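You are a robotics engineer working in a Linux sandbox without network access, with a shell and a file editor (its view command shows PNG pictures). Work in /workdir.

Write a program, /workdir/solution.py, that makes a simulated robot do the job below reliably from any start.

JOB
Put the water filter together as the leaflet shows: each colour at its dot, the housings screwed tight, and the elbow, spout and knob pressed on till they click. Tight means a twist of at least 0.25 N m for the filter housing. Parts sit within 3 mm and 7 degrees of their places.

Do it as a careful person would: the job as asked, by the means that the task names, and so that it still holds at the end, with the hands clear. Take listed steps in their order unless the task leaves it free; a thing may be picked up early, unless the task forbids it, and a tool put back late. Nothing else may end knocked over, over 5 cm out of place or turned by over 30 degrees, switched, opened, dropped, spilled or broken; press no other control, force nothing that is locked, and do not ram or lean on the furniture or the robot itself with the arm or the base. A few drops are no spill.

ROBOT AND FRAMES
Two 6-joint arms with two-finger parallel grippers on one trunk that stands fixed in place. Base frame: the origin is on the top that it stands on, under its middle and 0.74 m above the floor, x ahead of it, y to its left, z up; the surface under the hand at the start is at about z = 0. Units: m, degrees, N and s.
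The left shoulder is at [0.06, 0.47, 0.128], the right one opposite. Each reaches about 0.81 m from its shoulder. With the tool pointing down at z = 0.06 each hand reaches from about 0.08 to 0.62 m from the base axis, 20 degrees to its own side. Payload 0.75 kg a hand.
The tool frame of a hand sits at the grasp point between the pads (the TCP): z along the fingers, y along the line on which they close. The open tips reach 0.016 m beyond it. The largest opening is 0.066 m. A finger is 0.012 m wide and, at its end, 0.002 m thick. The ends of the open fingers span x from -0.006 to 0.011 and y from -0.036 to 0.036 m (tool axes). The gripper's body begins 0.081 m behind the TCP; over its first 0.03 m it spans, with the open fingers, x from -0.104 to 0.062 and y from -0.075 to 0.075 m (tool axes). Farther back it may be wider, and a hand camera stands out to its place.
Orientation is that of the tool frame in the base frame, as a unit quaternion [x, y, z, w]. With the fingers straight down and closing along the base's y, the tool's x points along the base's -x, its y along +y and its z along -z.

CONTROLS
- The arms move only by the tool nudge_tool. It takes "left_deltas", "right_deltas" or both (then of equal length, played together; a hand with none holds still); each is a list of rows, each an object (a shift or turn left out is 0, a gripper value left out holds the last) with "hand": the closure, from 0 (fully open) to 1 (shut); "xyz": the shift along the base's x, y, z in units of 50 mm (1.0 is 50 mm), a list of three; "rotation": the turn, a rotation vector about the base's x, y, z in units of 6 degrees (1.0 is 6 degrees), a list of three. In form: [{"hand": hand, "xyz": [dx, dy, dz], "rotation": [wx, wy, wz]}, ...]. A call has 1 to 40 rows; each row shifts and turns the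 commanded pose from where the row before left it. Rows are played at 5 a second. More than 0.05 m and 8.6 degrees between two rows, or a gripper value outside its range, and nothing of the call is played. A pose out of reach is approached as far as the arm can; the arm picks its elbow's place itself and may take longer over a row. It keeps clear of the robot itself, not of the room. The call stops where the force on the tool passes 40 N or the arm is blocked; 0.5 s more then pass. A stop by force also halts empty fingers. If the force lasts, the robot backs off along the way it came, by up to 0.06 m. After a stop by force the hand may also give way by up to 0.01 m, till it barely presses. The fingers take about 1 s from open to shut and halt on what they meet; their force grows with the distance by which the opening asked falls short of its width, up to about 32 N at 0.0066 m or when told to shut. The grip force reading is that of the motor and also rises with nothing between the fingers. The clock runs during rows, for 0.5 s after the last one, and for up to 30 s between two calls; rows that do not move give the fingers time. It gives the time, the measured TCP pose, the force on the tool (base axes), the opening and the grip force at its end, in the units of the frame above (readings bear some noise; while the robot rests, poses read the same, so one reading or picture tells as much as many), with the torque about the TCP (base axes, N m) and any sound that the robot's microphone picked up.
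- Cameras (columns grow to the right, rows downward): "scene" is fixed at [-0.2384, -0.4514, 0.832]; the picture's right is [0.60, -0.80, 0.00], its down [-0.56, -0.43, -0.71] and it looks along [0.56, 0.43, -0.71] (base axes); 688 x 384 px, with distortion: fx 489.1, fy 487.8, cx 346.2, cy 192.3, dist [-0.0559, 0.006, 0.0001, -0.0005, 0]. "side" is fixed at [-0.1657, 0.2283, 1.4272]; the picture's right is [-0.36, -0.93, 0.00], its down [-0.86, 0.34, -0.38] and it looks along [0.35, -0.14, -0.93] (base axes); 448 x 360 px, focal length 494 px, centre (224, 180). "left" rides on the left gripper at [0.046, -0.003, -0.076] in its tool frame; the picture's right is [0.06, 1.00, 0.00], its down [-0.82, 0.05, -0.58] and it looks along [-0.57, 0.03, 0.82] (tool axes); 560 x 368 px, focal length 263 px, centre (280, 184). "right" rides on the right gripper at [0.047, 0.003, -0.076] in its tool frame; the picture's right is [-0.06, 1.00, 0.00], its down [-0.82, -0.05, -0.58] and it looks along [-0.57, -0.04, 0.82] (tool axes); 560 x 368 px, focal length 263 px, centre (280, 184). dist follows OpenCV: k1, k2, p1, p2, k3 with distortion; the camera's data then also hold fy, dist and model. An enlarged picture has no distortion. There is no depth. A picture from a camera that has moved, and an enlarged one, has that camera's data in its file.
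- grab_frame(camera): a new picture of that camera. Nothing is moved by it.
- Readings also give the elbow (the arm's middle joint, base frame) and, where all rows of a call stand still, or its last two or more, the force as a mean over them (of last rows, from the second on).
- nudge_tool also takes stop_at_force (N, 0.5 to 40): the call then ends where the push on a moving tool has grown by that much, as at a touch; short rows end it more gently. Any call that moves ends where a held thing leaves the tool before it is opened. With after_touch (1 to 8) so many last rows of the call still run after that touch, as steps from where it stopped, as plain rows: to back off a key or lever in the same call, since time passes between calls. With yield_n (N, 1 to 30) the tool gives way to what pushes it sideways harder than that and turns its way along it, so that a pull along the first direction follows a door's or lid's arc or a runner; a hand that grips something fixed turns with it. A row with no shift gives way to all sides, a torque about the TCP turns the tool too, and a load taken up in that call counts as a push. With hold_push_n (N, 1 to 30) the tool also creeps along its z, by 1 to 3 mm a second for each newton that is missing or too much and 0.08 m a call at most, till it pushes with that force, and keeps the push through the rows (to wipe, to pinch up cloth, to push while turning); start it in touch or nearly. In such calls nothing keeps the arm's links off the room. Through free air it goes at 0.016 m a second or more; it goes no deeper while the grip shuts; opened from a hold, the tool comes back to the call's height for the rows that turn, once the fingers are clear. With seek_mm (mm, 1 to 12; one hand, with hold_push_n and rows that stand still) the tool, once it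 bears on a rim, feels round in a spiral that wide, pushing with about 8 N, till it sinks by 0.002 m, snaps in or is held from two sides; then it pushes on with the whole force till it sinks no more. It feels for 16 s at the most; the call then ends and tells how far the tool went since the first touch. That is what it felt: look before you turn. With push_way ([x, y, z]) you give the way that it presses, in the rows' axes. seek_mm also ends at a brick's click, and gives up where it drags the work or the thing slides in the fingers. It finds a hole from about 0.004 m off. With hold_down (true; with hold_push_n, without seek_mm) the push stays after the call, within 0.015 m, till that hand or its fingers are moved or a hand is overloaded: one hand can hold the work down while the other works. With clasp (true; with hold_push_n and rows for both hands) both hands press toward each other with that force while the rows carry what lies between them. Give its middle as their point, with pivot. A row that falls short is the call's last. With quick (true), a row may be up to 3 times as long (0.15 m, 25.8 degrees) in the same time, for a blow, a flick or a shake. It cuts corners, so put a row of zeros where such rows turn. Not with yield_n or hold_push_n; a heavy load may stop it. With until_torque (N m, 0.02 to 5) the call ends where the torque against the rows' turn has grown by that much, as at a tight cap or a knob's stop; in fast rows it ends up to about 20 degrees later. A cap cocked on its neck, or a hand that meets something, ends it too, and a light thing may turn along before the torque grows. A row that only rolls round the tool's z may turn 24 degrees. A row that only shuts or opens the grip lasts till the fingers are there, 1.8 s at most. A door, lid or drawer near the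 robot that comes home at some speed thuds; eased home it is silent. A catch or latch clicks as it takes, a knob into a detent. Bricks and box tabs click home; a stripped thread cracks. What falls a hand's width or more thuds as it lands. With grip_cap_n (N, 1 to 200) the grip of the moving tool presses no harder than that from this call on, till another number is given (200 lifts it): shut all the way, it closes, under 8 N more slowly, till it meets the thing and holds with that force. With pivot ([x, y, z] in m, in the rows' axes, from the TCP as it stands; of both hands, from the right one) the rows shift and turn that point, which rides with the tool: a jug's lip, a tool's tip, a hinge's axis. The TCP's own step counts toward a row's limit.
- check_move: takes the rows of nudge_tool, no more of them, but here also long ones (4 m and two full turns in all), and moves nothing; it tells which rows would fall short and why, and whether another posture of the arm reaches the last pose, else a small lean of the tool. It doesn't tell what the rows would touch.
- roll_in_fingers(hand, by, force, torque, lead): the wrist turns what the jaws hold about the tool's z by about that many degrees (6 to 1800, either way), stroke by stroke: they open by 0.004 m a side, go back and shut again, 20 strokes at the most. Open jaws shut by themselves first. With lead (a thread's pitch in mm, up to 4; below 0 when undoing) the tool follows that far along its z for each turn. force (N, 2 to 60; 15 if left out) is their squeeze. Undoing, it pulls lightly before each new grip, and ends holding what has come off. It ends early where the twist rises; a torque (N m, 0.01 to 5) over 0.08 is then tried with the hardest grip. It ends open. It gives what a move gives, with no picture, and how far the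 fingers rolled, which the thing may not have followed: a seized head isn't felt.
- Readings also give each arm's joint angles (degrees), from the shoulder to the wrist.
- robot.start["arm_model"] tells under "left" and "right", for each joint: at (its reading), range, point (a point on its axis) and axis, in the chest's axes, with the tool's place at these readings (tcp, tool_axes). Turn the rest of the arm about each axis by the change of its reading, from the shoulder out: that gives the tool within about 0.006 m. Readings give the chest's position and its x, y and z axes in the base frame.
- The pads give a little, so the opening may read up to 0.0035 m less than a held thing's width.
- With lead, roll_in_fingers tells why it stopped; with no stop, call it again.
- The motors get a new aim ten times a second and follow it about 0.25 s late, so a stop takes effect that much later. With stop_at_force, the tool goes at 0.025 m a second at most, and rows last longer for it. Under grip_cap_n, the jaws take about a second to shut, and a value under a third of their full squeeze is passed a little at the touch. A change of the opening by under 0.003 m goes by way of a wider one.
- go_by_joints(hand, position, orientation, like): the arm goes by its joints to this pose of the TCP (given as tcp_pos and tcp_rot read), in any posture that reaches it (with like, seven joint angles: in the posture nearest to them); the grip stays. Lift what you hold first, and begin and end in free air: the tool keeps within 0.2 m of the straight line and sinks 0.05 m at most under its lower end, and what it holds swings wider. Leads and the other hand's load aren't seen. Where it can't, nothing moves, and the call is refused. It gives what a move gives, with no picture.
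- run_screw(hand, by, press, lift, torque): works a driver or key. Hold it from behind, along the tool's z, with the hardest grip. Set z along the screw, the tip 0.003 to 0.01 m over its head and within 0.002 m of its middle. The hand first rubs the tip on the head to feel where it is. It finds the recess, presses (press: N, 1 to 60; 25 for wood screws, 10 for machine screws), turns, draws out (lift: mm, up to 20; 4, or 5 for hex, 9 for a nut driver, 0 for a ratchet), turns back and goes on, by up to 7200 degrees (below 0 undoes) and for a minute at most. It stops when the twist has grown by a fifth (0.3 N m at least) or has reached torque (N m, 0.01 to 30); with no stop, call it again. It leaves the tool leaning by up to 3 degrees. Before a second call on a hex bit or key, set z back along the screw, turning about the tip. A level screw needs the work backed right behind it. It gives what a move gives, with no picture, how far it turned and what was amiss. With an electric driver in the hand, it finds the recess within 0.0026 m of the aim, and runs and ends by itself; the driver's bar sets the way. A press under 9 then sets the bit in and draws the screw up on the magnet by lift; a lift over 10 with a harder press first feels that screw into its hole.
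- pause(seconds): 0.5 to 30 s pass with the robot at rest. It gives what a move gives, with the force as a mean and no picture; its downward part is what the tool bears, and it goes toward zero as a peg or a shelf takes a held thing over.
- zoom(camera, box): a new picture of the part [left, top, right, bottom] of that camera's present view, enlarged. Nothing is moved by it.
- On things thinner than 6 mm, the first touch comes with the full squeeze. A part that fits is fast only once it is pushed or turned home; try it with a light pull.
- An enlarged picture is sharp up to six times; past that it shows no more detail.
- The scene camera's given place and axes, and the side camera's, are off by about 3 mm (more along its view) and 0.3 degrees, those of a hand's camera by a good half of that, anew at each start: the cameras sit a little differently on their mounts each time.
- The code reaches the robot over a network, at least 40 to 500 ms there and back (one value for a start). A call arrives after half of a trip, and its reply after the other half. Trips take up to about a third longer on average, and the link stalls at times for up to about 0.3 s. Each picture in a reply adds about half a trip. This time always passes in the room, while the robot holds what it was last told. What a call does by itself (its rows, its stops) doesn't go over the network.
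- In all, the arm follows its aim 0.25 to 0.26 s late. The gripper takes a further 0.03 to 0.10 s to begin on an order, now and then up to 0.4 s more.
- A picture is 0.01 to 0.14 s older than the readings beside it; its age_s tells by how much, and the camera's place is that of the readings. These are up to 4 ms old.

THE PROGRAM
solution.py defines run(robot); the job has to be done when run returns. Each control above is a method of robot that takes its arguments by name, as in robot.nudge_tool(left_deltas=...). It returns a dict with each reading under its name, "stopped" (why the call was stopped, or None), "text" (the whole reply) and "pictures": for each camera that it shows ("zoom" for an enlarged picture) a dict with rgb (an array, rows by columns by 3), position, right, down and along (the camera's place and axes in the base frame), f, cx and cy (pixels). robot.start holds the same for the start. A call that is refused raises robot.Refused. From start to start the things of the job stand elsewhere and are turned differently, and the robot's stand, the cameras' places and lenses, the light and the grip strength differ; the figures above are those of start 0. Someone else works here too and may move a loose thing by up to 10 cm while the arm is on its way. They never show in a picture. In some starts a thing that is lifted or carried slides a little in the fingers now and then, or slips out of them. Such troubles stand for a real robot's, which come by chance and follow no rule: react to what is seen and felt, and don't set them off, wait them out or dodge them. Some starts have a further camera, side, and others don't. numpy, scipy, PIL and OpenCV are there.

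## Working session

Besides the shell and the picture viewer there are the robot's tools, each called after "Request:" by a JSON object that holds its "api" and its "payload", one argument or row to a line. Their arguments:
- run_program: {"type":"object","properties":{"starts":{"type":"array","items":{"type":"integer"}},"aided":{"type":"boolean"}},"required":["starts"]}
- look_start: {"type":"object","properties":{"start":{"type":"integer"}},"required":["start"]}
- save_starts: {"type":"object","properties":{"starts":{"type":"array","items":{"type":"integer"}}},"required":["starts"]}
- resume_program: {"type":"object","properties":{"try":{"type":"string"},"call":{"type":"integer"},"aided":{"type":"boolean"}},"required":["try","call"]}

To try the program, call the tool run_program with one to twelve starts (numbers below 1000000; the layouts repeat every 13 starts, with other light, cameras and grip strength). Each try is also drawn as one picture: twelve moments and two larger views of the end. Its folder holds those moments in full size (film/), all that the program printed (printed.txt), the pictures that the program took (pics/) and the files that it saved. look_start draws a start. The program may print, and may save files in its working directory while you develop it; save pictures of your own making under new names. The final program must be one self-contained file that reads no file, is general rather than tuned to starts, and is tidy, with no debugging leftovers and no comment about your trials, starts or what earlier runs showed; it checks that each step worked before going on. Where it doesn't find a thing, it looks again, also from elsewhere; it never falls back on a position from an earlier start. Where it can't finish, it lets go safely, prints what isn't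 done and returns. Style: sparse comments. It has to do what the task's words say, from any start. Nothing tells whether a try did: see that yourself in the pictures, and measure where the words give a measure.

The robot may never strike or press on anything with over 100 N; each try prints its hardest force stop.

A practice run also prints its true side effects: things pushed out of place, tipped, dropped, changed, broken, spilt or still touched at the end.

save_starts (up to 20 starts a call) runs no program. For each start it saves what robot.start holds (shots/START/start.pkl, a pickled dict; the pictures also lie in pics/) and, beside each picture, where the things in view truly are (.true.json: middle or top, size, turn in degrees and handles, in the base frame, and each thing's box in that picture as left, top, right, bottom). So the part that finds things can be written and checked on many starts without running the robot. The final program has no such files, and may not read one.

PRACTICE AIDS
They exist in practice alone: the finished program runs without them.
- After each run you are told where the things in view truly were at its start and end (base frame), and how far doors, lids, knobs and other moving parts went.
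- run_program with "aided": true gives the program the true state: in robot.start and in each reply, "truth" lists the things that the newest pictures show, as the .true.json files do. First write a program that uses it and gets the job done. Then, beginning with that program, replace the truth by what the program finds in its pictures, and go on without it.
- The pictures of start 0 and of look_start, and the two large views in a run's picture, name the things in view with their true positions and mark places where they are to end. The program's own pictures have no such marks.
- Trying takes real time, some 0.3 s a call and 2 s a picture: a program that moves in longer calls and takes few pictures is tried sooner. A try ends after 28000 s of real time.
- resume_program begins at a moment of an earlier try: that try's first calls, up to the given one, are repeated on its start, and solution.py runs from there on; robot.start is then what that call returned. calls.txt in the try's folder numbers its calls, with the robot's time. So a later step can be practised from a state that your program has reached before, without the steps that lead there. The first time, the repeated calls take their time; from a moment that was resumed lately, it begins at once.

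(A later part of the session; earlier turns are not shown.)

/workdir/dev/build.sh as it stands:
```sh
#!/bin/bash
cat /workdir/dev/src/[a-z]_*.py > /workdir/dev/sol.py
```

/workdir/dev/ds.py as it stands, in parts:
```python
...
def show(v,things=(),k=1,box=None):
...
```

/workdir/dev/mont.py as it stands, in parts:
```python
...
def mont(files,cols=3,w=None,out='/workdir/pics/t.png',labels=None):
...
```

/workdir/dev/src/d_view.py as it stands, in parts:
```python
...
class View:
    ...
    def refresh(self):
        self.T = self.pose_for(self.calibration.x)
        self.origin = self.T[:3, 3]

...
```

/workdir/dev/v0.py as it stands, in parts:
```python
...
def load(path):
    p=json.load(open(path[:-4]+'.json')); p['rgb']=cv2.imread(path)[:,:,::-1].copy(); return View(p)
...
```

```bash
cd /workdir/dev; cat src/e_arm.py src/f_rig.py
```

```text
# ---------------------------------------------------------------- moving

class Obstacles:
    """Signed distances to the table, the walls, the leaflet, the robot's stand and the things."""

    def __init__(self, board, things, balls=(), floor=0.0):
        posts = [(np.array([-0.005, 0, 0.3]), UP, 0.3, 0.06)]
        for x, y, _ in SHOULDER.values():
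            posts += [(np.array([x, y, 0]), UP, 0.022, 0.102), (np.array([x, y, 0]), UP, 0.14, 0.072)]
        self.boxes, self.floor = [], floor
        self.walls = apply(board.T, (0.375, 0.6, 0))[:2]
        balls = [np.reshape(balls, (-1, 4))]
        for thing in [board] + things:
            shape = thing.shape
            posts += [(apply(thing.T, (x, y, (z0 + z1) / 2)), thing.axis, (z1 - z0) / 2, max(r0, r1))
                      for x, y, z0, z1, r0, r1, _ in shape.cones if z1 - z0 > 0.5 * MM]
            balls.append(placed(thing.T, shape.tube[::2]))
            if shape is LEAFLET:
                self.boxes.append((inv(thing.T @ pose(None, -0.05 * UP)), shape.box + [0.008, 0.008, 0.054]))
            elif shape.box is not None:
                self.boxes.append((inv(thing.T), shape.box))
        posts += [(b[:3], UP, 0.8 * b[3], b[3]) for b in np.vstack(balls)]
        self.centre, self.axis, self.half, self.radius = (np.array(column) for column in zip(*posts))
        self.level, self.far = (self.centre * self.axis).sum(1), (self.centre ** 2).sum(1)

    def clearance(self, balls):
        p = balls[:, :3]
        h = p @ self.axis.T - self.level
        r = np.sqrt(np.maximum((p * p).sum(1)[:, None] - 2 * p @ self.centre.T + self.far - h * h, 0)) - self.radius
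        h = np.abs(h) - self.half
        gaps = [np.where((h > 0) & (r > 0), np.hypot(h, r), np.maximum(h, r)).min(1), p[:, 2] - self.floor,
                (self.walls - p[:, :2]).min(1)]
        for T, half in self.boxes:
            d = np.abs(apply(T, p)) - half
            gaps.append(norm(np.maximum(d, 0), axis=1) + np.minimum(d.max(1), 0))
        return np.min(gaps, 0) - balls[:, 3]


class Arm:
    """One arm. Poses are true ones; joint angles are as read."""

    def __init__(self, side, rig):
        self.side, self.rig, self.calibration = side, rig, rig.calibration
        self.read(rig.robot.start)
        self.command, self.way = self.q.copy(), np.zeros(6)
        self.mount = inv(self.reading) @ View(rig.robot.start['pictures'][side], side, rig.calibration).given
        self.held = self.grasp = None

    def read(self, reply):
        self.reading = pose(Rotation.from_quat(reply[self.side + '_tcp_rot']).as_matrix(), reply[self.side + '_tcp_pos'])
        self.q = joints_for(self.side, self.reading)
        self.gap, self.force = reply[self.side + '_finger_gap'], np.array(reply[self.side + '_force'])

    @property
    def T(self):
        return self.calibration.tool(self.side, self.q)

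    def solve(self, T, exact=True):
        """The joint angles for a pose, or None if it is out of reach."""
        true = joints_for(self.side, T)
        q = true - self.calibration.x[self.calibration.offset[self.side]]
        if exact:
            q = true - self.calibration.bend(self.side, q)
        inside = (q > JOINT_LOW).all() and (q < JOINT_HIGH).all() and true[2] > JOINT_LOW[2] - 5 * DEG
        return q if inside and norm(T[:3, 3] - T[:3, 2] * HAND - SHOULDER[self.side]) < 0.604 else None

    def balls(self, q=None, gap=None):
        q = self.q if q is None else q
        return arm_balls(self.side, q + self.calibration.x[self.calibration.offset[self.side]], self.gap if gap is None else gap)

    def slack(self, q, way):
        """How far the command must lead each joint, against friction and weight, when it moves that way."""
        load = gravity_torque(self.side, q)[1]
        return (np.array([0.22, 0.2 + 0.06 * load, 0.42, 0.12, 0.18, 0.25]) * way - [0, 0.08 * load - 0.2, 0.35, 0, 0, 0]) * DEG

    def rows(self, path, step):
        """Rows that carry the command along joint waypoints, in steps of at most that length."""
        far = np.abs(path[-1] - self.q).max() > 3 * DEG
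        extra = 0 if far else self.command - self.q - self.slack(self.q, self.way)
        rows, before = [], self.q
        for q in path:
            self.way = np.clip(self.way + (q - before) / (0.08 * DEG), -1, 1)
            goal, before = q + self.slack(q, self.way) + extra, q
            for count in itertools.count(1):
                poses = [chain(self.side, self.command + (goal - self.command) * i / count)[2] for i in range(count + 1)]
                moves = np.array([np.r_[b[:3, 3] - a[:3, 3], rot_vector(b[:3, :3] @ a[:3, :3].T)] for a, b in zip(poses, poses[1:])])
                if norm(moves[:, :3], axis=1).max() < step and norm(moves[:, 3:], axis=1).max() < 8.4 * DEG:
                    break
            rows += [{'xyz': (m[:3] / 0.05).tolist(), 'rotation': (m[3:] / (6 * DEG)).tolist()} for m in moves]
            self.command = goal
        return rows

    def play(self, rows, **options):
        for first in range(0, len(rows), 40):
            reply = self.rig.call('nudge_tool', **{self.side + '_deltas': rows[first:first + 40]}, **options)
            if reply['stopped']:
                self.command, self.way = self.q.copy(), np.zeros(6)
                break
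        return reply

    def follow(self, path, step=0.048, **options):
        reply = self.play(self.rows(path, step), **options)
        if reply['stopped'] and 'stop_at_force' not in options:
            raise Trouble(f"the {self.side} arm was stopped: {reply['stopped']}")
        return reply

    def line(self, goal, step=0.02, **options):
        start = self.T
        count = int(norm(goal[:3, 3] - start[:3, 3]) / step + 1)
        turn = rot_vector(goal[:3, :3] @ start[:3, :3].T)
        path = [self.solve(pose(rot(turn * s) @ start[:3, :3], start[:3, 3] + s * (goal[:3, 3] - start[:3, 3])))
                for s in np.arange(1, count + 1) / count]
        if any(q is None for q in path):
            raise Trouble(f'the {self.side} arm cannot reach')
        return self.follow(path, **options)

    def settle(self, goal, point=TIP, across=0.5 * MM, height=1 * MM):
        """Trims the joints till that point of the tool is where it would be at the goal; returns the miss."""
        for attempt in range(7):
            T = self.T
            miss = apply(goal, point) - apply(T, point)
            turn = rot_vector(goal[:3, :3] @ T[:3, :3].T)
            if attempt == 6 or (norm(miss[:2]) < across and abs(miss[2]) < height and norm(turn) < 2 * DEG):
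                return miss
            origins, axes = joint_axes(chain(self.side, self.q + self.calibration.bend(self.side, self.q)))
            scale = 1 / np.array([across, across, height] + [2.5 * DEG] * 3)
            J = np.c_[np.cross(axes, apply(T, point) - origins), axes].T * scale[:, None]
            stiff = np.full(6, 1 / (5 * DEG) ** 2)
            for _ in range(3):
                dq = np.linalg.solve(J.T @ J + np.diag(stiff), J.T @ (np.r_[miss, turn] * scale))
                least = np.where(dq * self.way > 0, [0.12, 0.08, 0.4, 0, 0, 0.5], [0.3, 0.25, 0.7, 0, 0, 1]) * DEG
                stiff[np.abs(dq) < least] = 1e10
            self.follow([self.q + np.clip(dq, -2.9 * DEG, 2.9 * DEG)])

    def grip(self, gap, **options):
        self.play([{'hand': float(np.clip(1 - gap / OPEN, 0, 1))}], **options)

    def clearance(self, q, obstacles, gap=None):
        balls = self.balls(q, gap)
        if self.held:
            tool = chain(self.side, q + self.calibration.x[self.calibration.offset[self.side]])[2]
            points = apply(tool @ self.grasp, self.held.shape.hull)
            balls = np.vstack([balls, np.c_[points, np.zeros(len(points))]])
        upper, hand = balls[:len(UPPER_BALLS):2], balls[len(UPPER_BALLS) + len(FORE_BALLS)::3]
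        own = norm(upper[:, None, :3] - hand[:, :3], axis=2) - upper[:, 3:] - hand[:, 3]
        return min(obstacles.clearance(balls).min(), own.min())

    def raised(self, q, lift):
        """Joint angles with the fingertips that much higher; the tool leans out if the reach asks for it."""
        T = self.calibration.tool(self.side, q)
        hinge = np.cross(unit((T[:3, 3] - SHOULDER[self.side]) * [1, 1, 0]), UP)
        for lean in (0, 5, 10, -10, 20, -20, 30):
            found = self.solve(pose(rot(hinge * lean * DEG) @ T[:3, :3], T[:3, 3] + UP * lift))
            if found is not None and np.abs(found - q).max() < 90 * DEG:
                return found

    def route(self, goal, obstacles, margin=0.014):
        """Joint waypoints to the goal that keep clear of everything, as low as may be; or None."""
        ends = [(self.calibration.tool(self.side, q)[:3, 3], self.clearance(q, obstacles)) for q in (self.q, goal)]

        def clear(a, b):
            count = int(np.abs((b - a) * [1, 1, 1, 0.5, 0.5, 0.3]).max() / (1.3 * DEG)) + 1
            for i in sorted(range(1, count + 1), key=lambda n: -(n & -n)):
                q = a + (b - a) * i / count
                here = chain(self.side, q + self.calibration.x[self.calibration.offset[self.side]])[2][:3, 3]
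                need = min([margin] + [room - 0.003 + 0.15 * norm(here - end) for end, room in ends])
                if self.clearance(q, obstacles) < need:
                    return False
            return True

        if clear(self.q, goal):
            return [goal]
        for level in np.arange(0.06, 0.36, 0.03):
            vias = [self.raised(q, level - end[2]) if level > end[2] + 0.005 else q for q, (end, _) in zip((self.q, goal), ends)]
            if all(q is not None for q in vias) and clear(*vias) and clear(self.q, vias[0]) and clear(vias[1], goal):
                return [q for q in vias if q is not self.q and q is not goal] + [goal]
        chance = np.random.default_rng(0)
        for lift in (0.03, 0.08, 0.15):
            a, b = (self.raised(q, lift) for q in (self.q, goal))
            a, b = a if a is not None and clear(self.q, a) else self.q, b if b is not None and clear(b, goal) else goal
            for _ in range(40):
                via = np.clip(a + (b - a) * chance.uniform(0, 1, 6) + chance.normal(0, 20 * DEG, 6), JOINT_LOW, JOINT_HIGH)
                if self.clearance(via, obstacles) > margin and clear(a, via) and clear(via, b):
                    return [a, via, b, goal]


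# ---------------------------------------------------------------- the robot and what it knows of the table

TALLEST = 0.14
STAND = np.vstack([np.c_[along(np.zeros(3), (-0.14, 0, 0.75), 30), np.r_[0.045, 0.035, np.full(28, 0.025)]]]
                  + [np.c_[p * [1, 1, 0] + z * UP + r * circle(16), np.full(16, size)] for p in SHOULDER.values()
                     for z, r, size in ((0.01, 0.08, 0.02), (0.03, 0.04, 0.028), (0.08, 0.025, 0.03), (0.15, 0.015, 0.035))]
                  + [np.c_[along(p * [1, 1, 0.3], p * [1, 1, 0.3] - [0.21, 0, 0], 5), np.full(5, 0.06)] for p in SHOULDER.values()])


class Rig:
    def __init__(self, robot):
        self.robot, self.calibration = robot, Calibration()
        self.arms = {side: Arm(side, self) for side in SIDES}
        self.fixed = [name for name in ('scene', 'side') if name in robot.start['pictures']]
        self.board = self.leaflet = self.base = None
        self.floor = TALLEST
        self.parts = []

    def call(self, name, **arguments):
        try:
            reply = getattr(self.robot, name)(**arguments)
        except self.robot.Refused as refusal:
            raise Trouble(f'{name} was refused: {refusal}') from None
        if 'left_tcp_pos' in reply:
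            for arm in self.arms.values():
                arm.read(reply)
                if arm.held:
                    arm.held.T = arm.T @ arm.grasp
        return reply

    def things(self, *without):
        return [t for t in [self.board, self.leaflet, self.base] + self.parts if t is not None and t not in without]

    def other(self, arm):
        return self.arms['left' if arm.side == 'right' else 'right']

    def obstacles(self, arm, *without):
        return Obstacles(self.board, self.things(self.board, arm.held, *without), self.other(arm).balls()[::2], self.floor)

    def picture(self, camera, box=None):
        if box is None:
            picture = self.call('grab_frame', camera=camera)['pictures'][camera]
        else:
            picture = self.call('zoom', camera=camera, box=[float(b) for b in box])['pictures']['zoom']
        arm = self.arms.get(camera)
        view = View(picture, camera, self.calibration, arm and arm.mount)
        for other in self.arms.values():
            if other is arm:
                view.hide_fingers(arm.gap)
                view.hide_balls(other.balls()[:len(UPPER_BALLS)])
            else:
                view.hide_balls(other.balls())
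        view.hide_balls(STAND)
        view.balance(self.things())
        return view


    def tiles(self, camera, low, high, scale):
        """Enlarged pictures, at about scale px a metre, that cover a stretch of the table."""
        whole = View(self.robot.start['pictures'][camera], camera, self.calibration)
        grid = np.mgrid[low[0]:high[0]:12j, low[1]:high[1]:20j, 0.03:0.03:1j].reshape(3, -1).T
        uv, depth = whole.project(grid)
        size = whole.size / np.clip(scale * np.median(depth) / whole.f, 1.05, 6)
        uv = np.clip(uv, 0, whole.size)
        first, last = np.maximum(uv.min(0) - 8, 0), np.minimum(uv.max(0) + 8, whole.size)
        counts = np.ceil((last - first - 0.25 * size) / (0.75 * size)).astype(int)
        views = []
        for index in np.ndindex(*np.maximum(counts, 1)):
            share = np.where(counts > 1, np.array(index) / np.maximum(counts - 1, 1), 0.5)
            corner = np.clip(first + (last - first - size) * share, 0, whole.size - size)
            if (np.abs(uv - corner - size / 2) < 0.45 * size).all(1).any():
                views.append(self.picture(camera, np.r_[corner, corner + size]))
        return views

    def travel(self, arm, goal):
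        path = arm.route(goal, self.obstacles(arm))
        if path is None:
            raise Trouble(f'the {arm.side} arm finds no free way')
        arm.follow(path)

    def park(self, arm, waist=0.0):
        goal = np.array([waist * np.sign(SHOULDER[arm.side][1]), -8, 85, 0, 100, 0]) * DEG
        if np.abs(goal - arm.q).max() > 8 * DEG:
            self.travel(arm, goal)

    def viewpoint(self, arm, spot, distance, turn=0.0, pitch=0.0, below=18.0):
        """Joint angles that show the spot from that distance, about as wished; or None."""
        obstacles = self.obstacles(arm)
        aim = apply(arm.mount, (0, 0, 0)) + distance * rot_y(-below * DEG)[:, 2]
        changes = itertools.product((0, 20, -20, 45, -45, 90, -90, 135, -135), (0, 10, -10, 20, -20, 35, -35))
        for swing, lean in sorted(changes, key=lambda c: abs(c[0]) + 3 * abs(c[1])):
            R = downward(heading(spot - SHOULDER[arm.side]) + (turn + swing) * DEG, (pitch + lean) * DEG)
            q = arm.solve(pose(R, spot - R @ aim))
            if q is not None and q[2] > 35 * DEG and arm.clearance(q, obstacles) > 0.015:
                return q

    def look(self, arm, spot, distance, **wishes):
        q = self.viewpoint(arm, np.asarray(spot, float), distance, **wishes)
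        if q is None:
            raise Trouble(f'the {arm.side} arm cannot look there')
        self.travel(arm, q)
        return self.picture(arm.side)

    def enlarged(self, view, spot, size):
        """A new picture from the same camera of what lies within size of the spot."""
        uv, depth = view.project(spot)
        box = view.size * np.clip(2 * size * view.f / depth / view.size[1], 1 / 6, 0.95)
        corner = np.clip(uv - box / 2, 0, view.size - box)
        return self.picture(view.camera, np.r_[corner, corner + box])

    def sight_fingers(self, arm, view):
        """Corrects the hand camera's mount by where the fingertips show."""
        tool, cal = Thing('knob', self.calibration.tool(arm.side, view.q)), self.calibration
        tool.gap, middle = arm.gap, pose(None, tool.shape.middle)
        info = fit(tool, [view], [], 0.005, np.r_[[0.004] * 3, [0.01] * 3], make=FingerEdges)
        if tool.score > 0.55:
            seen = inv(view.T) @ tool.T @ middle
            noise = np.linalg.inv(info / 2 + np.diag([1e3] * 3 + [10] * 3)) + np.diag([0.3 * MM] * 3 + [0.5 * DEG] * 3) ** 2
            states = cal.camera[arm.side]
            cal.update(lambda x: log_pose(inv(seen) @ inv(arm.mount @ exp_pose(x[states])) @ middle), noise, [states], 30)
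            view.refresh()
        return tool.score

    def sight_base(self, view, reach):
        """Fits the base in the view and lets the calibration learn from it; True if that went well."""
        cal = self.calibration
        view.refresh()
        base, others = Thing('base', cal.base_pose()), self.things(self.base)
        if reach > 0.008:
            edges = Edges(view, base, others)
            if len(edges) < 40:
                return False
            shift = edges.best_shift(reach)[0] / view.f
            base.T = view.T @ pose(rot((-shift[1], shift[0], 0))) @ inv(view.T) @ base.T
            fit(base, [view], others, 0.008)
        info = fit(base, [view], others, 0.003)
        if base.score < 0.4 or sum(map(len, base.edges)) < 50:
            return False
        middle = pose(None, BASE.middle)
        seen = inv(view.T) @ base.T @ middle
        lever = np.eye(6)
        lever[:3, 3:] = np.cross(np.eye(3), inv(seen)[:3, 3])
        noise = np.linalg.inv(info / 3 + np.diag([1e2] * 3 + [1] * 3)) + lever @ np.diag([0.3 * MM] * 3 + [0.07 * DEG] * 3) ** 2 @ lever.T
        states = [cal.camera[view.camera], cal.base] + ([] if view.q is None else [cal.offset[view.camera], cal.sag[view.camera]])
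        good = cal.update(lambda x: log_pose(inv(seen) @ inv(view.pose_for(x)) @ cal.base_pose(x) @ middle), noise, states, 60)
        self.base.T = cal.base_pose()
        view.refresh()
        return good
```

```bash
cd /workdir/dev; cat src/g_find.py src/g_parts.py src/h_survey.py; cat harness.py ds.py ed.py
```

```text
# ---------------------------------------------------------------- finding things

def find_board(views):
    cell = 0.005
    grid = np.moveaxis(np.mgrid[-0.1:0.9:cell, -0.7:0.7:cell, BOARD.height:BOARD.height:1j][..., 0], 0, -1)
    votes = np.zeros(grid.shape[:2], np.float32)
    for view in views:
        uv, _ = view.project(grid)
        votes += view.shows(uv) * (likeness(view.sample(uv), WOOD) - 0.25)
    votes[(grid[..., 0] < 0) | (np.abs(grid[..., 1]) > 0.58)] = -0.25
    options = []
    for yaw in np.arange(-30, 31, 2) * DEG:
        local = np.moveaxis(np.mgrid[-0.45:0.4501:cell, -0.45:0.4501:cell], 0, -1) @ rot_z(yaw)[:2, :2]
        sums = cv2.filter2D(votes, -1, (np.abs(local) < BOARD.box[:2]).all(-1).astype(np.float32), borderType=cv2.BORDER_CONSTANT)
        options.append((sums.max(), yaw, grid[np.unravel_index(sums.argmax(), sums.shape)]))
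    _, yaw, spot = max(options, key=lambda o: o[0])
    board = Thing('board', pose(rot_z(yaw), spot * [1, 1, 0]))
    fit(board, views, [], 0.015, LEVEL)
    return board


def find_leaflet(views, board):
    """The leaflet leans back behind the board."""
    options = []
    for y, yaw in itertools.product((-0.08, -0.04, 0, 0.04, 0.08), (-8, 0, 8)):
        T = board.T @ pose(rot_z(yaw * DEG), (0.175, y, 0)) @ pose(rot_y(-60 * DEG)) @ pose(None, (LEAFLET.box[0], 0, 0))
        options.append(Thing('leaflet', T))
        fit(options[-1], views, [board], 0.025, LEVEL)
    return max(options, key=lambda t: t.score)


def blobs(view, colour, level, smallest, largest, shades=(-0.6, 0.3)):
    """Patches of a colour whose area (m2), if they are at that level, is within bounds: their pixels."""
    mask = (likeness(cv2.blur(view.rgb, (3, 3)) * view.gain, colour, shades) > 0.4) & (view.hidden == 0)
    count, labels, stats, centres = cv2.connectedComponentsWithStats(mask.astype(np.uint8))
    spots = view.on_level(centres, level)
    area = stats[:, 4] * (view.project(spots)[1] / view.f) ** 2
    good = (area > smallest) & (area < largest) & (stats[:, 4] > 5) & (np.abs(spots[:, :2] - [0.33, 0]) < [0.42, 0.62]).all(1)
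    for i in np.flatnonzero(good[1:]) + 1:
        x, y, w, h, _ = stats[i]
        yield np.argwhere(labels[y:y + h, x:x + w] == i)[:, ::-1] + np.array([x, y], float)


def find_base(views, others):
    """Any two of its coloured dots tell where the base may be; its edges decide."""
    options = []
    level = BOARD.height + BASE.height
    for view in views:
        seen = [[view.on_level(b.mean(0), level) for b in blobs(view, dot[0], level, 1.5e-5, 3e-4)] for dot in DOTS[:3]]
        for i, j in ((0, 1), (0, 2), (1, 2)):
            a, b = (np.array([*DOTS[k][1:3], 0]) * MM for k in (i, j))
            for p, q in itertools.product(seen[i], seen[j]):
                if abs(norm(q - p) - norm(b - a)) < 0.002 + 0.04 * norm(b - a):
                    R = rot_z(heading(q - p) - heading(b - a))
                    base = Thing('base', pose(R, ((p + q) / 2 - R @ (a + b) / 2) * [1, 1, 0] + UP * BOARD.height))
                    if not any(t.score > 0.5 and norm(t.T - base.T) < 0.1 for t in options):
                        fit(base, [view], others, 0.008, LEVEL * [1, 1, 6, 3, 3, 1])
                        options.append(base)
    return max([t for t in options if t.score > 0.4], key=lambda t: t.score * sum(map(len, t.edges)), default=None)


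def ground(board, points):
    """The height of the table or the board under the points."""
    return BOARD.height * (np.abs(apply(inv(board.T), points)[..., :2]) < BOARD.box[:2]).all(-1)


def resting(kind, R, spot, level):
    """A part turned by R, its middle over the spot and its lowest point at that level."""
    shape = SHAPES[kind]
    low = ((shape.hull - shape.middle) @ R[2]).min()
    return Thing(kind, pose(R, np.r_[spot[:2], level - low] - R @ shape.middle))


def rest_poses(kind, spot, board):
    """The ways in which a part may rest about that spot: standing, leaning on the board's edge or lying."""
    shape = SHAPES[kind]
    around = np.unique(ground(board, spot + 0.015 * circle(8)))
    twists = [rot_z(a * DEG) for a in range(0, 360, 24 if len(shape.tube) else 360)]
    options = [resting(kind, R, spot, level) for level in around for R in twists]
    local = apply(inv(board.T), spot)[:2]
    for i in (0, 1):
        beyond = np.abs(local) - BOARD.box[:2]
        if -0.012 < beyond[i] < shape.radius + 0.008 and beyond[1 - i] < shape.radius:
            out = heading(board.T[:3, i] * np.sign(local[i]))
            tilts = (14, 28, 44) if shape.height < 1.5 * shape.radius else (25,)
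            options += [resting(kind, tipped(out, tilt * DEG) @ R, spot, 0) for tilt in tilts for R in twists[::2]]
    if shape.height > shape.radius:
        ends = 360 if len(shape.tube) or kind == 'housing' else 180
        rolls = [rot_z(a * DEG) for a in ((-80, 80) if len(shape.tube) else (0,))]
        options += [resting(kind, tipped(a * DEG, np.pi / 2) @ R, spot, level)
                    for a in range(0, ends, 20) for R in rolls for level in around]
    return options


def best_views(views, spot, size, count):
    """The views that show the spot best, from directions that differ."""
    ranked = []
    for view in views:
        uv, depth = view.project(spot + size * np.r_[circle(8), [UP, 0 * UP]])
        share = view.shows(uv).mean()
        if share > 0.5 and depth[0] > 0.04:
            ranked.append([share ** 3 * min(view.f / depth[0], 1600), unit(view.origin - spot), view])
    chosen = []
    while ranked and len(chosen) < count:
        ranked.sort(key=lambda entry: entry[0])
        _, way, view = ranked.pop()
        chosen.append(view)
        for entry in ranked:
            entry[0] *= min(1, 0.05 + angle_between(way, entry[1]) / (25 * DEG))
    return chosen


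def likely_spots(kind, views, things, board, low, high, count):
    """Spots where the views agree on a patch of the part's colour (or, for chrome, of sharp lines) and size."""
    shape = SHAPES[kind]
    cell = np.clip(shape.reach / 4, 0.003, 0.006)
    grid = np.moveaxis(np.mgrid[low[0]:high[0]:cell, low[1]:high[1]:cell, 0:0:1j][..., 0], 0, -1)
    grid[..., 2] = ground(board, grid) + (shape.height + min(shape.height, 2 * shape.radius)) / 4
    points, half = grid.reshape(-1, 3), 0.85 * np.hypot(shape.radius, shape.height / 3)
    total, weight = np.zeros(len(points)), np.zeros(len(points))
    for view in views:
        uv, depth = view.project(points)
        rows = np.flatnonzero(view.shows(uv) & (depth > 0.05) & (view.f / depth > 450))
        if not len(rows):
            continue
        free = 1 - view.covered(things)
        sums = cv2.integral(np.dstack([view.evidence(shape.colour) * free, free]).astype(np.float32))
        boxes = []
        for size in (half, 1.3 * half + 0.008):
            r = (size * view.f / depth[rows])[:, None]
            (x0, y0), (x1, y1) = (np.clip(uv[rows] + 1 + s * r, 0, view.size).astype(int).T for s in (-1, 1))
            boxes.append((sums[y1, x1] - sums[y0, x1] - sums[y1, x0] + sums[y0, x0]) / (4 * r * r))
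        inner, rim = boxes[0], boxes[1] - boxes[0] * (half / size) ** 2
        seen = np.clip(inner[:, 1], 0, 1) ** 3
        contrast = inner[:, 0] / (inner[:, 1] + 0.05) - rim[:, 0] / (rim[:, 1] + 0.05)
        total[rows] += seen * np.sqrt(np.maximum(contrast, 0))
        weight[rows] += seen
    votes = cv2.GaussianBlur((total / (weight + 0.5)).reshape(grid.shape[:2]), (3, 3), 0).ravel()
    spots = []
    while len(spots) < count and votes.max() > 0.1:
        spots.append(points[votes.argmax()])
        votes[norm(points - spots[-1], axis=1) < 1.3 * half] = 0
    return spots


def examine(kind, spot, views, things, board, doubt):
    """The pose of a part of that kind near the spot that suits the views best."""
    shape = SHAPES[kind]
    views = best_views(views, spot, shape.radius, 4)
    options = rest_poses(kind, spot, board)
    for option in options:
        shifts = []
        for view in views[:2]:
            edges = Edges(view, option, things)
            if len(edges) > 12:
                shift, score = edges.best_shift(0.004 + 0.3 * shape.reach)
                shifts.append((score, view.on_level(view.project(option.centre)[0] + shift, option.centre[2]) - option.centre))
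        if shifts:
            option.score = sum(score for score, _ in shifts)
            option.T = moved(option.T, max(shifts, key=lambda s: s[0])[1])
    options = sorted(options, key=lambda t: -t.score)[:3]
    for option in options:
        upright = option.axis[2] > 0.999
        spread = [0.02, 0.02] + ([0.001, 0.01, 0.01] if upright else [0.003, 0.1, 0.1]) + [0.3]
        fit(option, views, things, 0.002 + 0.12 * shape.reach, spread, doubt=doubt)
        option.score += 0.02 * upright
    return max(options, key=lambda t: t.score)


def overlap(a, b):
    """Whether two parts would stand in each other."""
    def core(t):
        return t.centre + np.outer((-1, 0, 1), t.axis) * max(t.shape.height / 2 - t.shape.radius, 0)
    return norm(core(a)[:, None] - core(b), axis=2).min() < 0.7 * (a.shape.radius + b.shape.radius)


def find_parts(kind, count, views, things, board, low, high, doubt=1.5 * MM):
    found = []
    loose = [t for t in things if t.kind in SHAPES]
    for spot in likely_spots(kind, views, things, board, low, high, count + 3):
        if sum(t.score > 0.62 for t in found) >= count:
            break
        part = examine(kind, spot, views, things + found, board, doubt)
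        if part.score > 0.3 and not any(overlap(part, t) for t in loose + found if t.score > part.score or t in loose):
            found = [t for t in found if not overlap(part, t)] + [part]
    return sorted(found, key=lambda t: -t.score)[:count]


TABLE_LOW, TABLE_HIGH = (0.02, -0.56), (0.66, 0.58)


class Survey(Rig):
    def first_look(self):
        """Finds the board, the leaflet and the base with the fixed cameras; returns their enlarged pictures."""
        views = [self.picture(camera) for camera in self.fixed]
        self.board = find_board(views)
        self.leaflet = find_leaflet(views, self.board)
        for arm in self.arms.values():
            self.sight_fingers(arm, self.picture(arm.side))
            self.park(arm)
        views = [view for camera in self.fixed for view in self.tiles(camera, TABLE_LOW, TABLE_HIGH, 1100)]
        self.base = find_base(views, self.things())
        if self.base is None:
            raise Trouble('the base is not to be seen')
        self.calibration.free_base(self.base.T, 0.02)
        for camera in self.fixed:
            for view in self.tiles(camera, self.base.centre - 0.02, self.base.centre + 0.02, 1200)[:1]:
                views.append(view)
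                self.sight_base(view, 0.015)
        return views

    def calibrate(self, arm):
        """Looks at the base from varied postures; returns the pictures."""
        views, sighted = [], 0
        near = self.base.centre + 0.04 * unit((SHOULDER[arm.side] - self.base.centre) * [1, 1, 0])
        for distance, turn, pitch, below in ((0.36, 0, 10, 20), (0.3, 60, 0, 16), (0.3, 130, -20, 16), (0.27, 0, -10, 14),
                                             (0.3, -70, 10, 16), (0.36, -25, 35, 20), (0.27, 25, 30, 16)):
            try:
                views.append(self.look(arm, near, distance, turn=turn * np.sign(SHOULDER[arm.side][1]), pitch=pitch, below=below))
            except Trouble:
                continue
            self.sight_fingers(arm, views[-1])
            sighted += self.sight_base(views[-1], 0.05 if sighted < 1 else 0.02 if sighted < 4 else 0.01)
        if sighted < 4:
            raise Trouble(f'the {arm.side} hand camera does not find the base')
        return views

    def scan(self, arm, turn=0.0):
        """Pictures of the arm's half of the table."""
        views = []
        for x, y in ((0.47, 0.27), (0.5, 0.45), (0.3, 0.42), (0.18, 0.3), (0.15, 0.1), (0.3, 0.2)):
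            try:
                views.append(self.look(arm, (x, y * np.sign(SHOULDER[arm.side][1]), 0), 0.34, turn=turn, pitch=0, below=17))
            except Trouble:
                continue
        return views


"""dev only: records the robot's replies, logs to out.txt"""
import sys, pickle, time, contextlib, traceback, copy, numpy as np, cv2
np.set_printoptions(suppress=True,linewidth=220,precision=3)
class Refused(Exception): pass
def pack(r):
    r=dict(r); r['pictures']={k:{**p,'rgb':cv2.imencode('.png',np.asarray(p['rgb']),[cv2.IMWRITE_PNG_COMPRESSION,1])[1]} for k,p in (r.get('pictures') or {}).items()}; return r
def unpack(r):
    r=dict(r); r['pictures']={k:{**p,'rgb':cv2.imdecode(p['rgb'],1)} for k,p in r['pictures'].items()}; return r
class Rec:
    def __init__(s,robot):
        s.robot=robot; s.start=robot.start; s.Refused=robot.Refused; s.n=0; s.f=open('rec.pkl','wb'); pickle.dump(('start',{},pack(robot.start)),s.f); s.last=robot.start; s.clock=0
    def __getattr__(s,name):
        if name.startswith('__'): raise AttributeError(name)
        def call(**k):
            r=getattr(s.robot,name)(**k); s.n+=1; s.last=r; s.clock=r.get('clock',s.clock); pickle.dump((name,k,pack(r)),s.f); s.f.flush(); return r
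        return call
def records(d):
    out=[]
    with open(d+'/rec.pkl','rb') as f:
        while True:
            try: out.append(pickle.load(f))
            except Exception: return out
def save(obj,name,rig):
    r=rig.robot; rig.robot=None
    try: pickle.dump(obj,open(name,'wb'))
    finally: rig.robot=r
def logged(main):
    def run(robot):
        t=time.process_time()
        with open('out.txt','w',buffering=1) as f, contextlib.redirect_stdout(f):
            try: res=main(Rec(robot))
            except Exception: res=traceback.format_exc()[-600:]; print(traceback.format_exc())
        print(res,'cpu',round(time.process_time()-t))
    return run
from sol import *
import pickle, glob, json, time
from mont import mont
np.set_printoptions(suppress=True,linewidth=200,precision=3)
def dataset(s):
    rig,views=pickle.load(open(glob.glob(f'/workdir/runs/00[89]_start{s}/state.pkl')[0],'rb'))
    for t in rig.things(): t.shape=Thing(t.kind,t.T).shape
    for v in views: v.refresh()
    return rig,views
def truth(s):
    out={}
    for f in glob.glob(f'/workdir/shots/{s%13}/pics/*.true.json'):
        for t in json.load(open(f))['things']: out[tuple(t['centre'])]=t
    return list(out.values())
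def show(v,things=(),k=1,box=None):
    im=np.clip(v.rgb*v.gain,0,255).astype(np.uint8)[:,:,::-1].copy()
    x0=y0=0
    if box is not None:
        x0,y0,x1,y1=[int(b) for b in box]; im=cv2.copyMakeBorder(im,400,400,400,400,cv2.BORDER_CONSTANT)[y0+400:y1+400,x0+400:x1+400]
    im=cv2.resize(im,None,fx=k,fy=k,interpolation=cv2.INTER_CUBIC)
    for t in things:
        for e in getattr(t,'edges',[]):
            if e.view is v:
                for u,w,m in zip(e.uv,e.weight,e.miss):
                    cv2.circle(im,tuple(((u-[x0,y0]+.5)*k-.5).round().astype(int).tolist()),1,(0,255,0) if w>.4 and abs(m)<e.blur*1.3 else (0,255,255) if w>0 and abs(m)<e.blur*1.3 else (0,0,255),-1)
    return im
def crop(v,t,size=200,dots=True,grow=1.5):
    uv,z=v.project(t.centre); r=grow*t.shape.reach*v.f/z
    r=min(r,380); uv=np.clip(uv,0,v.size)
    return cv2.resize(show(v,[t] if dots else [],size/(2*r),(uv[0]-r,uv[1]-r,uv[0]+r,uv[1]+r)),(size,size))
import glob
def sub(a,b,n=1):
    hits=[(f,open(f).read()) for f in sorted(glob.glob('/workdir/dev/src/*.py'))]
    c=sum(s.count(a) for f,s in hits); assert c==n,(a[:80],c)
    for f,s in hits:
        if a in s: open(f,'w').write(s.replace(a,b))
```

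```bash
cd /workdir/dev; cat t4.py t6.py mont.py; cat ../solution.py; ls ../start0/pics; ls ../runs
```

```text
from ds import *
import sys
WANT={'housing':3,'cap':3,'mineral cartridge':1,'washer':3,'flow limiter':1,'check valve':1,'carbon cartridge':1,'seal':3,'knob':1,'sediment cartridge':1,'elbow':1,'spout':1}
only=sys.argv[2].split(',') if len(sys.argv)>2 else None
for s in eval(sys.argv[1]):
    rig,views=dataset(s); t0=time.time(); tr=truth(s)
    if only: views=[v for v in views if v.camera in only]
    for v in views: v.maps={}; v.hide_balls(STAND)
    fit(rig.board,views,[rig.base,rig.leaflet],0.008,LEVEL,doubt=0.002)
    out=[]
    for k,n in WANT.items():
        f=find_parts(k,n,views,rig.things(),rig.board,TABLE_LOW,TABLE_HIGH); rig.parts+=f
        for t in f:
            c=[x for x in tr if k in x['name'] and norm(np.array(x['centre'])-t.centre)<.03]
            tilt=round(angle_between(t.axis,UP)/DEG)
            if c:
                e=norm(np.array(c[0]['centre'])-t.centre)*1e3; bad=e>8 or abs(min(tilt,180-tilt)-min(c[0]['tilt'],180-c[0]['tilt']))>8 or t.score<.5
                out.append(f"{k[:4]}:{t.score:.2f}"+(f"!e{e:.0f},t{tilt}/{c[0]['tilt']}" if bad else ''))
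            else: out.append(f"{k[:4]}:{t.score:.2f}?"+(f't{tilt}' if tilt>2 else ''))
        if len(f)<n: out.append(f'MISSING-{k}')
    print(s,rig.board.T[:2,3],round(time.time()-t0),'s',*out,flush=True)
    for v in views: v.maps={}
    pickle.dump((rig,views),open(f'/tmp/found{s}.pkl','wb'))
from ds import *
import sys
ims=[];lab=[]
for s in eval(sys.argv[1]):
    rig,views=pickle.load(open(f'/tmp/found{s}.pkl','rb'))
    for t in rig.parts:
        if any(k in t.kind for k in sys.argv[2].split(',')):
            for e in t.edges[:int(sys.argv[3])]: ims.append(crop(e.view,t,200)); lab.append(f'{s} {t.kind[:5]} {e.hits/len(e):.2f} {e.view.camera}')
mont(ims[:54],9,200,labels=lab)
import sys,cv2,numpy as np,os
def mont(files,cols=3,w=None,out='/workdir/pics/t.png',labels=None):
    ims=[cv2.imread(f) if isinstance(f,str) else f for f in files]
    w=w or ims[0].shape[1]; h=int(ims[0].shape[0]*w/ims[0].shape[1]); o=[]
    for k,(f,i) in enumerate(zip(files,ims)):
        s=min(w/i.shape[1],h/i.shape[0]); i=cv2.resize(i,None,fx=s,fy=s,interpolation=cv2.INTER_AREA if s<1 else cv2.INTER_CUBIC)[:h,:w]
        c=np.zeros((h,w,3),np.uint8); c[:i.shape[0],:i.shape[1]]=i
        t=labels[k] if labels else (os.path.basename(f)[:-4] if isinstance(f,str) else '')
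        cv2.putText(c,t,(3,13),0,0.45,(0,0,0),3); cv2.putText(c,t,(3,13),0,0.45,(0,255,255),1); o.append(c)
    while len(o)%cols: o.append(o[0]*0)
    cv2.imwrite(out,np.vstack([np.hstack(o[i:i+cols]) for i in range(0,len(o),cols)]))
if __name__=='__main__': mont(sys.argv[3:],int(sys.argv[1]),int(sys.argv[2]))
import sys; sys.path.insert(0,'/workdir/dev')
from sol import *
import harness
@harness.logged
def run(robot):
    rig=Survey(robot); cal=rig.calibration
    views=rig.first_look(); shots={}
    T={'right':[('elbow',(.275,-.133,.03),.045),('spout',(.304,-.315,.075),.08),('spoutfoot',(.304,-.315,.03),.04),('knob',(.251,-.02,.021),.028),('housing',(.45,-.175,.057),.065),('cap',(.122,-.162,.006),.033),('check valve',(.235,-.239,.021),.022),('port',(.363,-.085,.046),.03),('boss',(.436,-.07,.052),.04)],
       'left':[('seal',(.261,.208,.015),.04),('washer',(.416,.292,.015),.026),('mineral cartridge',(.17,.209,.031),.048),('sediment cartridge',(.502,.307,.043),.048),('stem',(.363,.015,.046),.022),('base',(.405,.015,.04),.15)]}
    for arm in rig.arms.values():
        views+=rig.calibrate(arm)
        for name,spot,size in T[arm.side]:
            for turn,pitch,dist in ((0,-12,.26),(55,20,.3),(-55,20,.3),(0,45,.34)):
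                try: v=rig.look(arm,spot,dist,turn=turn,pitch=pitch,below=20)
                except Trouble as e: print(name,e); continue
                z=rig.enlarged(v,np.array(spot),size); z.gain=v.gain.copy(); shots.setdefault(name,[]).append(z)
                if name=='base': rig.sight_base(v,.005)
        rig.park(arm)
    harness.save((rig,views,shots),'state.pkl',rig)
    return len(views),robot.clock,cal.x[cal.base]
000_left.json
000_left.png
000_right.json
000_right.png
000_scene.json
000_scene.png
000_side.json
000_side.png
002_start1
003_start1
004_start1
004_start10
004_start3
004_start8
005_start1
005_start4
005_start5
006_start1
007_start1
007_start8
008_start0
008_start12
008_start4
009_start1
009_start10
009_start11
009_start2
009_start3
009_start5
009_start6
009_start7
009_start8
009_start9
010_start1
```

View /workdir/start0/pics/000_scene.png

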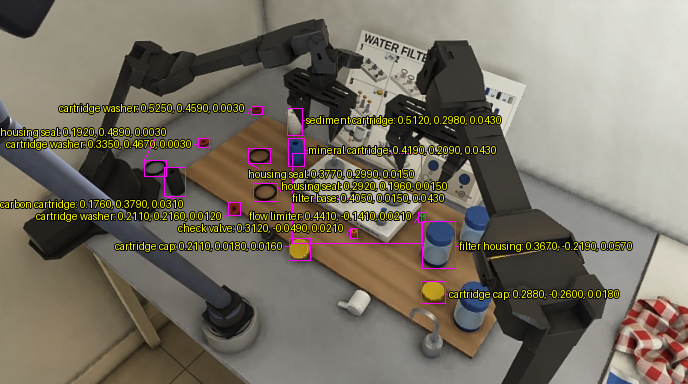

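```bash
cd /workdir/dev; ./build.sh; cat > t7.py <<'E'
from ds import *
import sys
rig,views,shots=pickle.load(open('/workdir/runs/010_start1/state.pkl','rb'))
ims=[];lab=[]
for n in sys.argv[1].split(','):
    for v in shots[n]:
        v.refresh(); ims.append(show(v)); lab.append(n)
mont(ims,4,470,labels=lab)
E
python3 t7.py elbow,spout,spoutfoot,housing,knob
```

```text
(no output)
```

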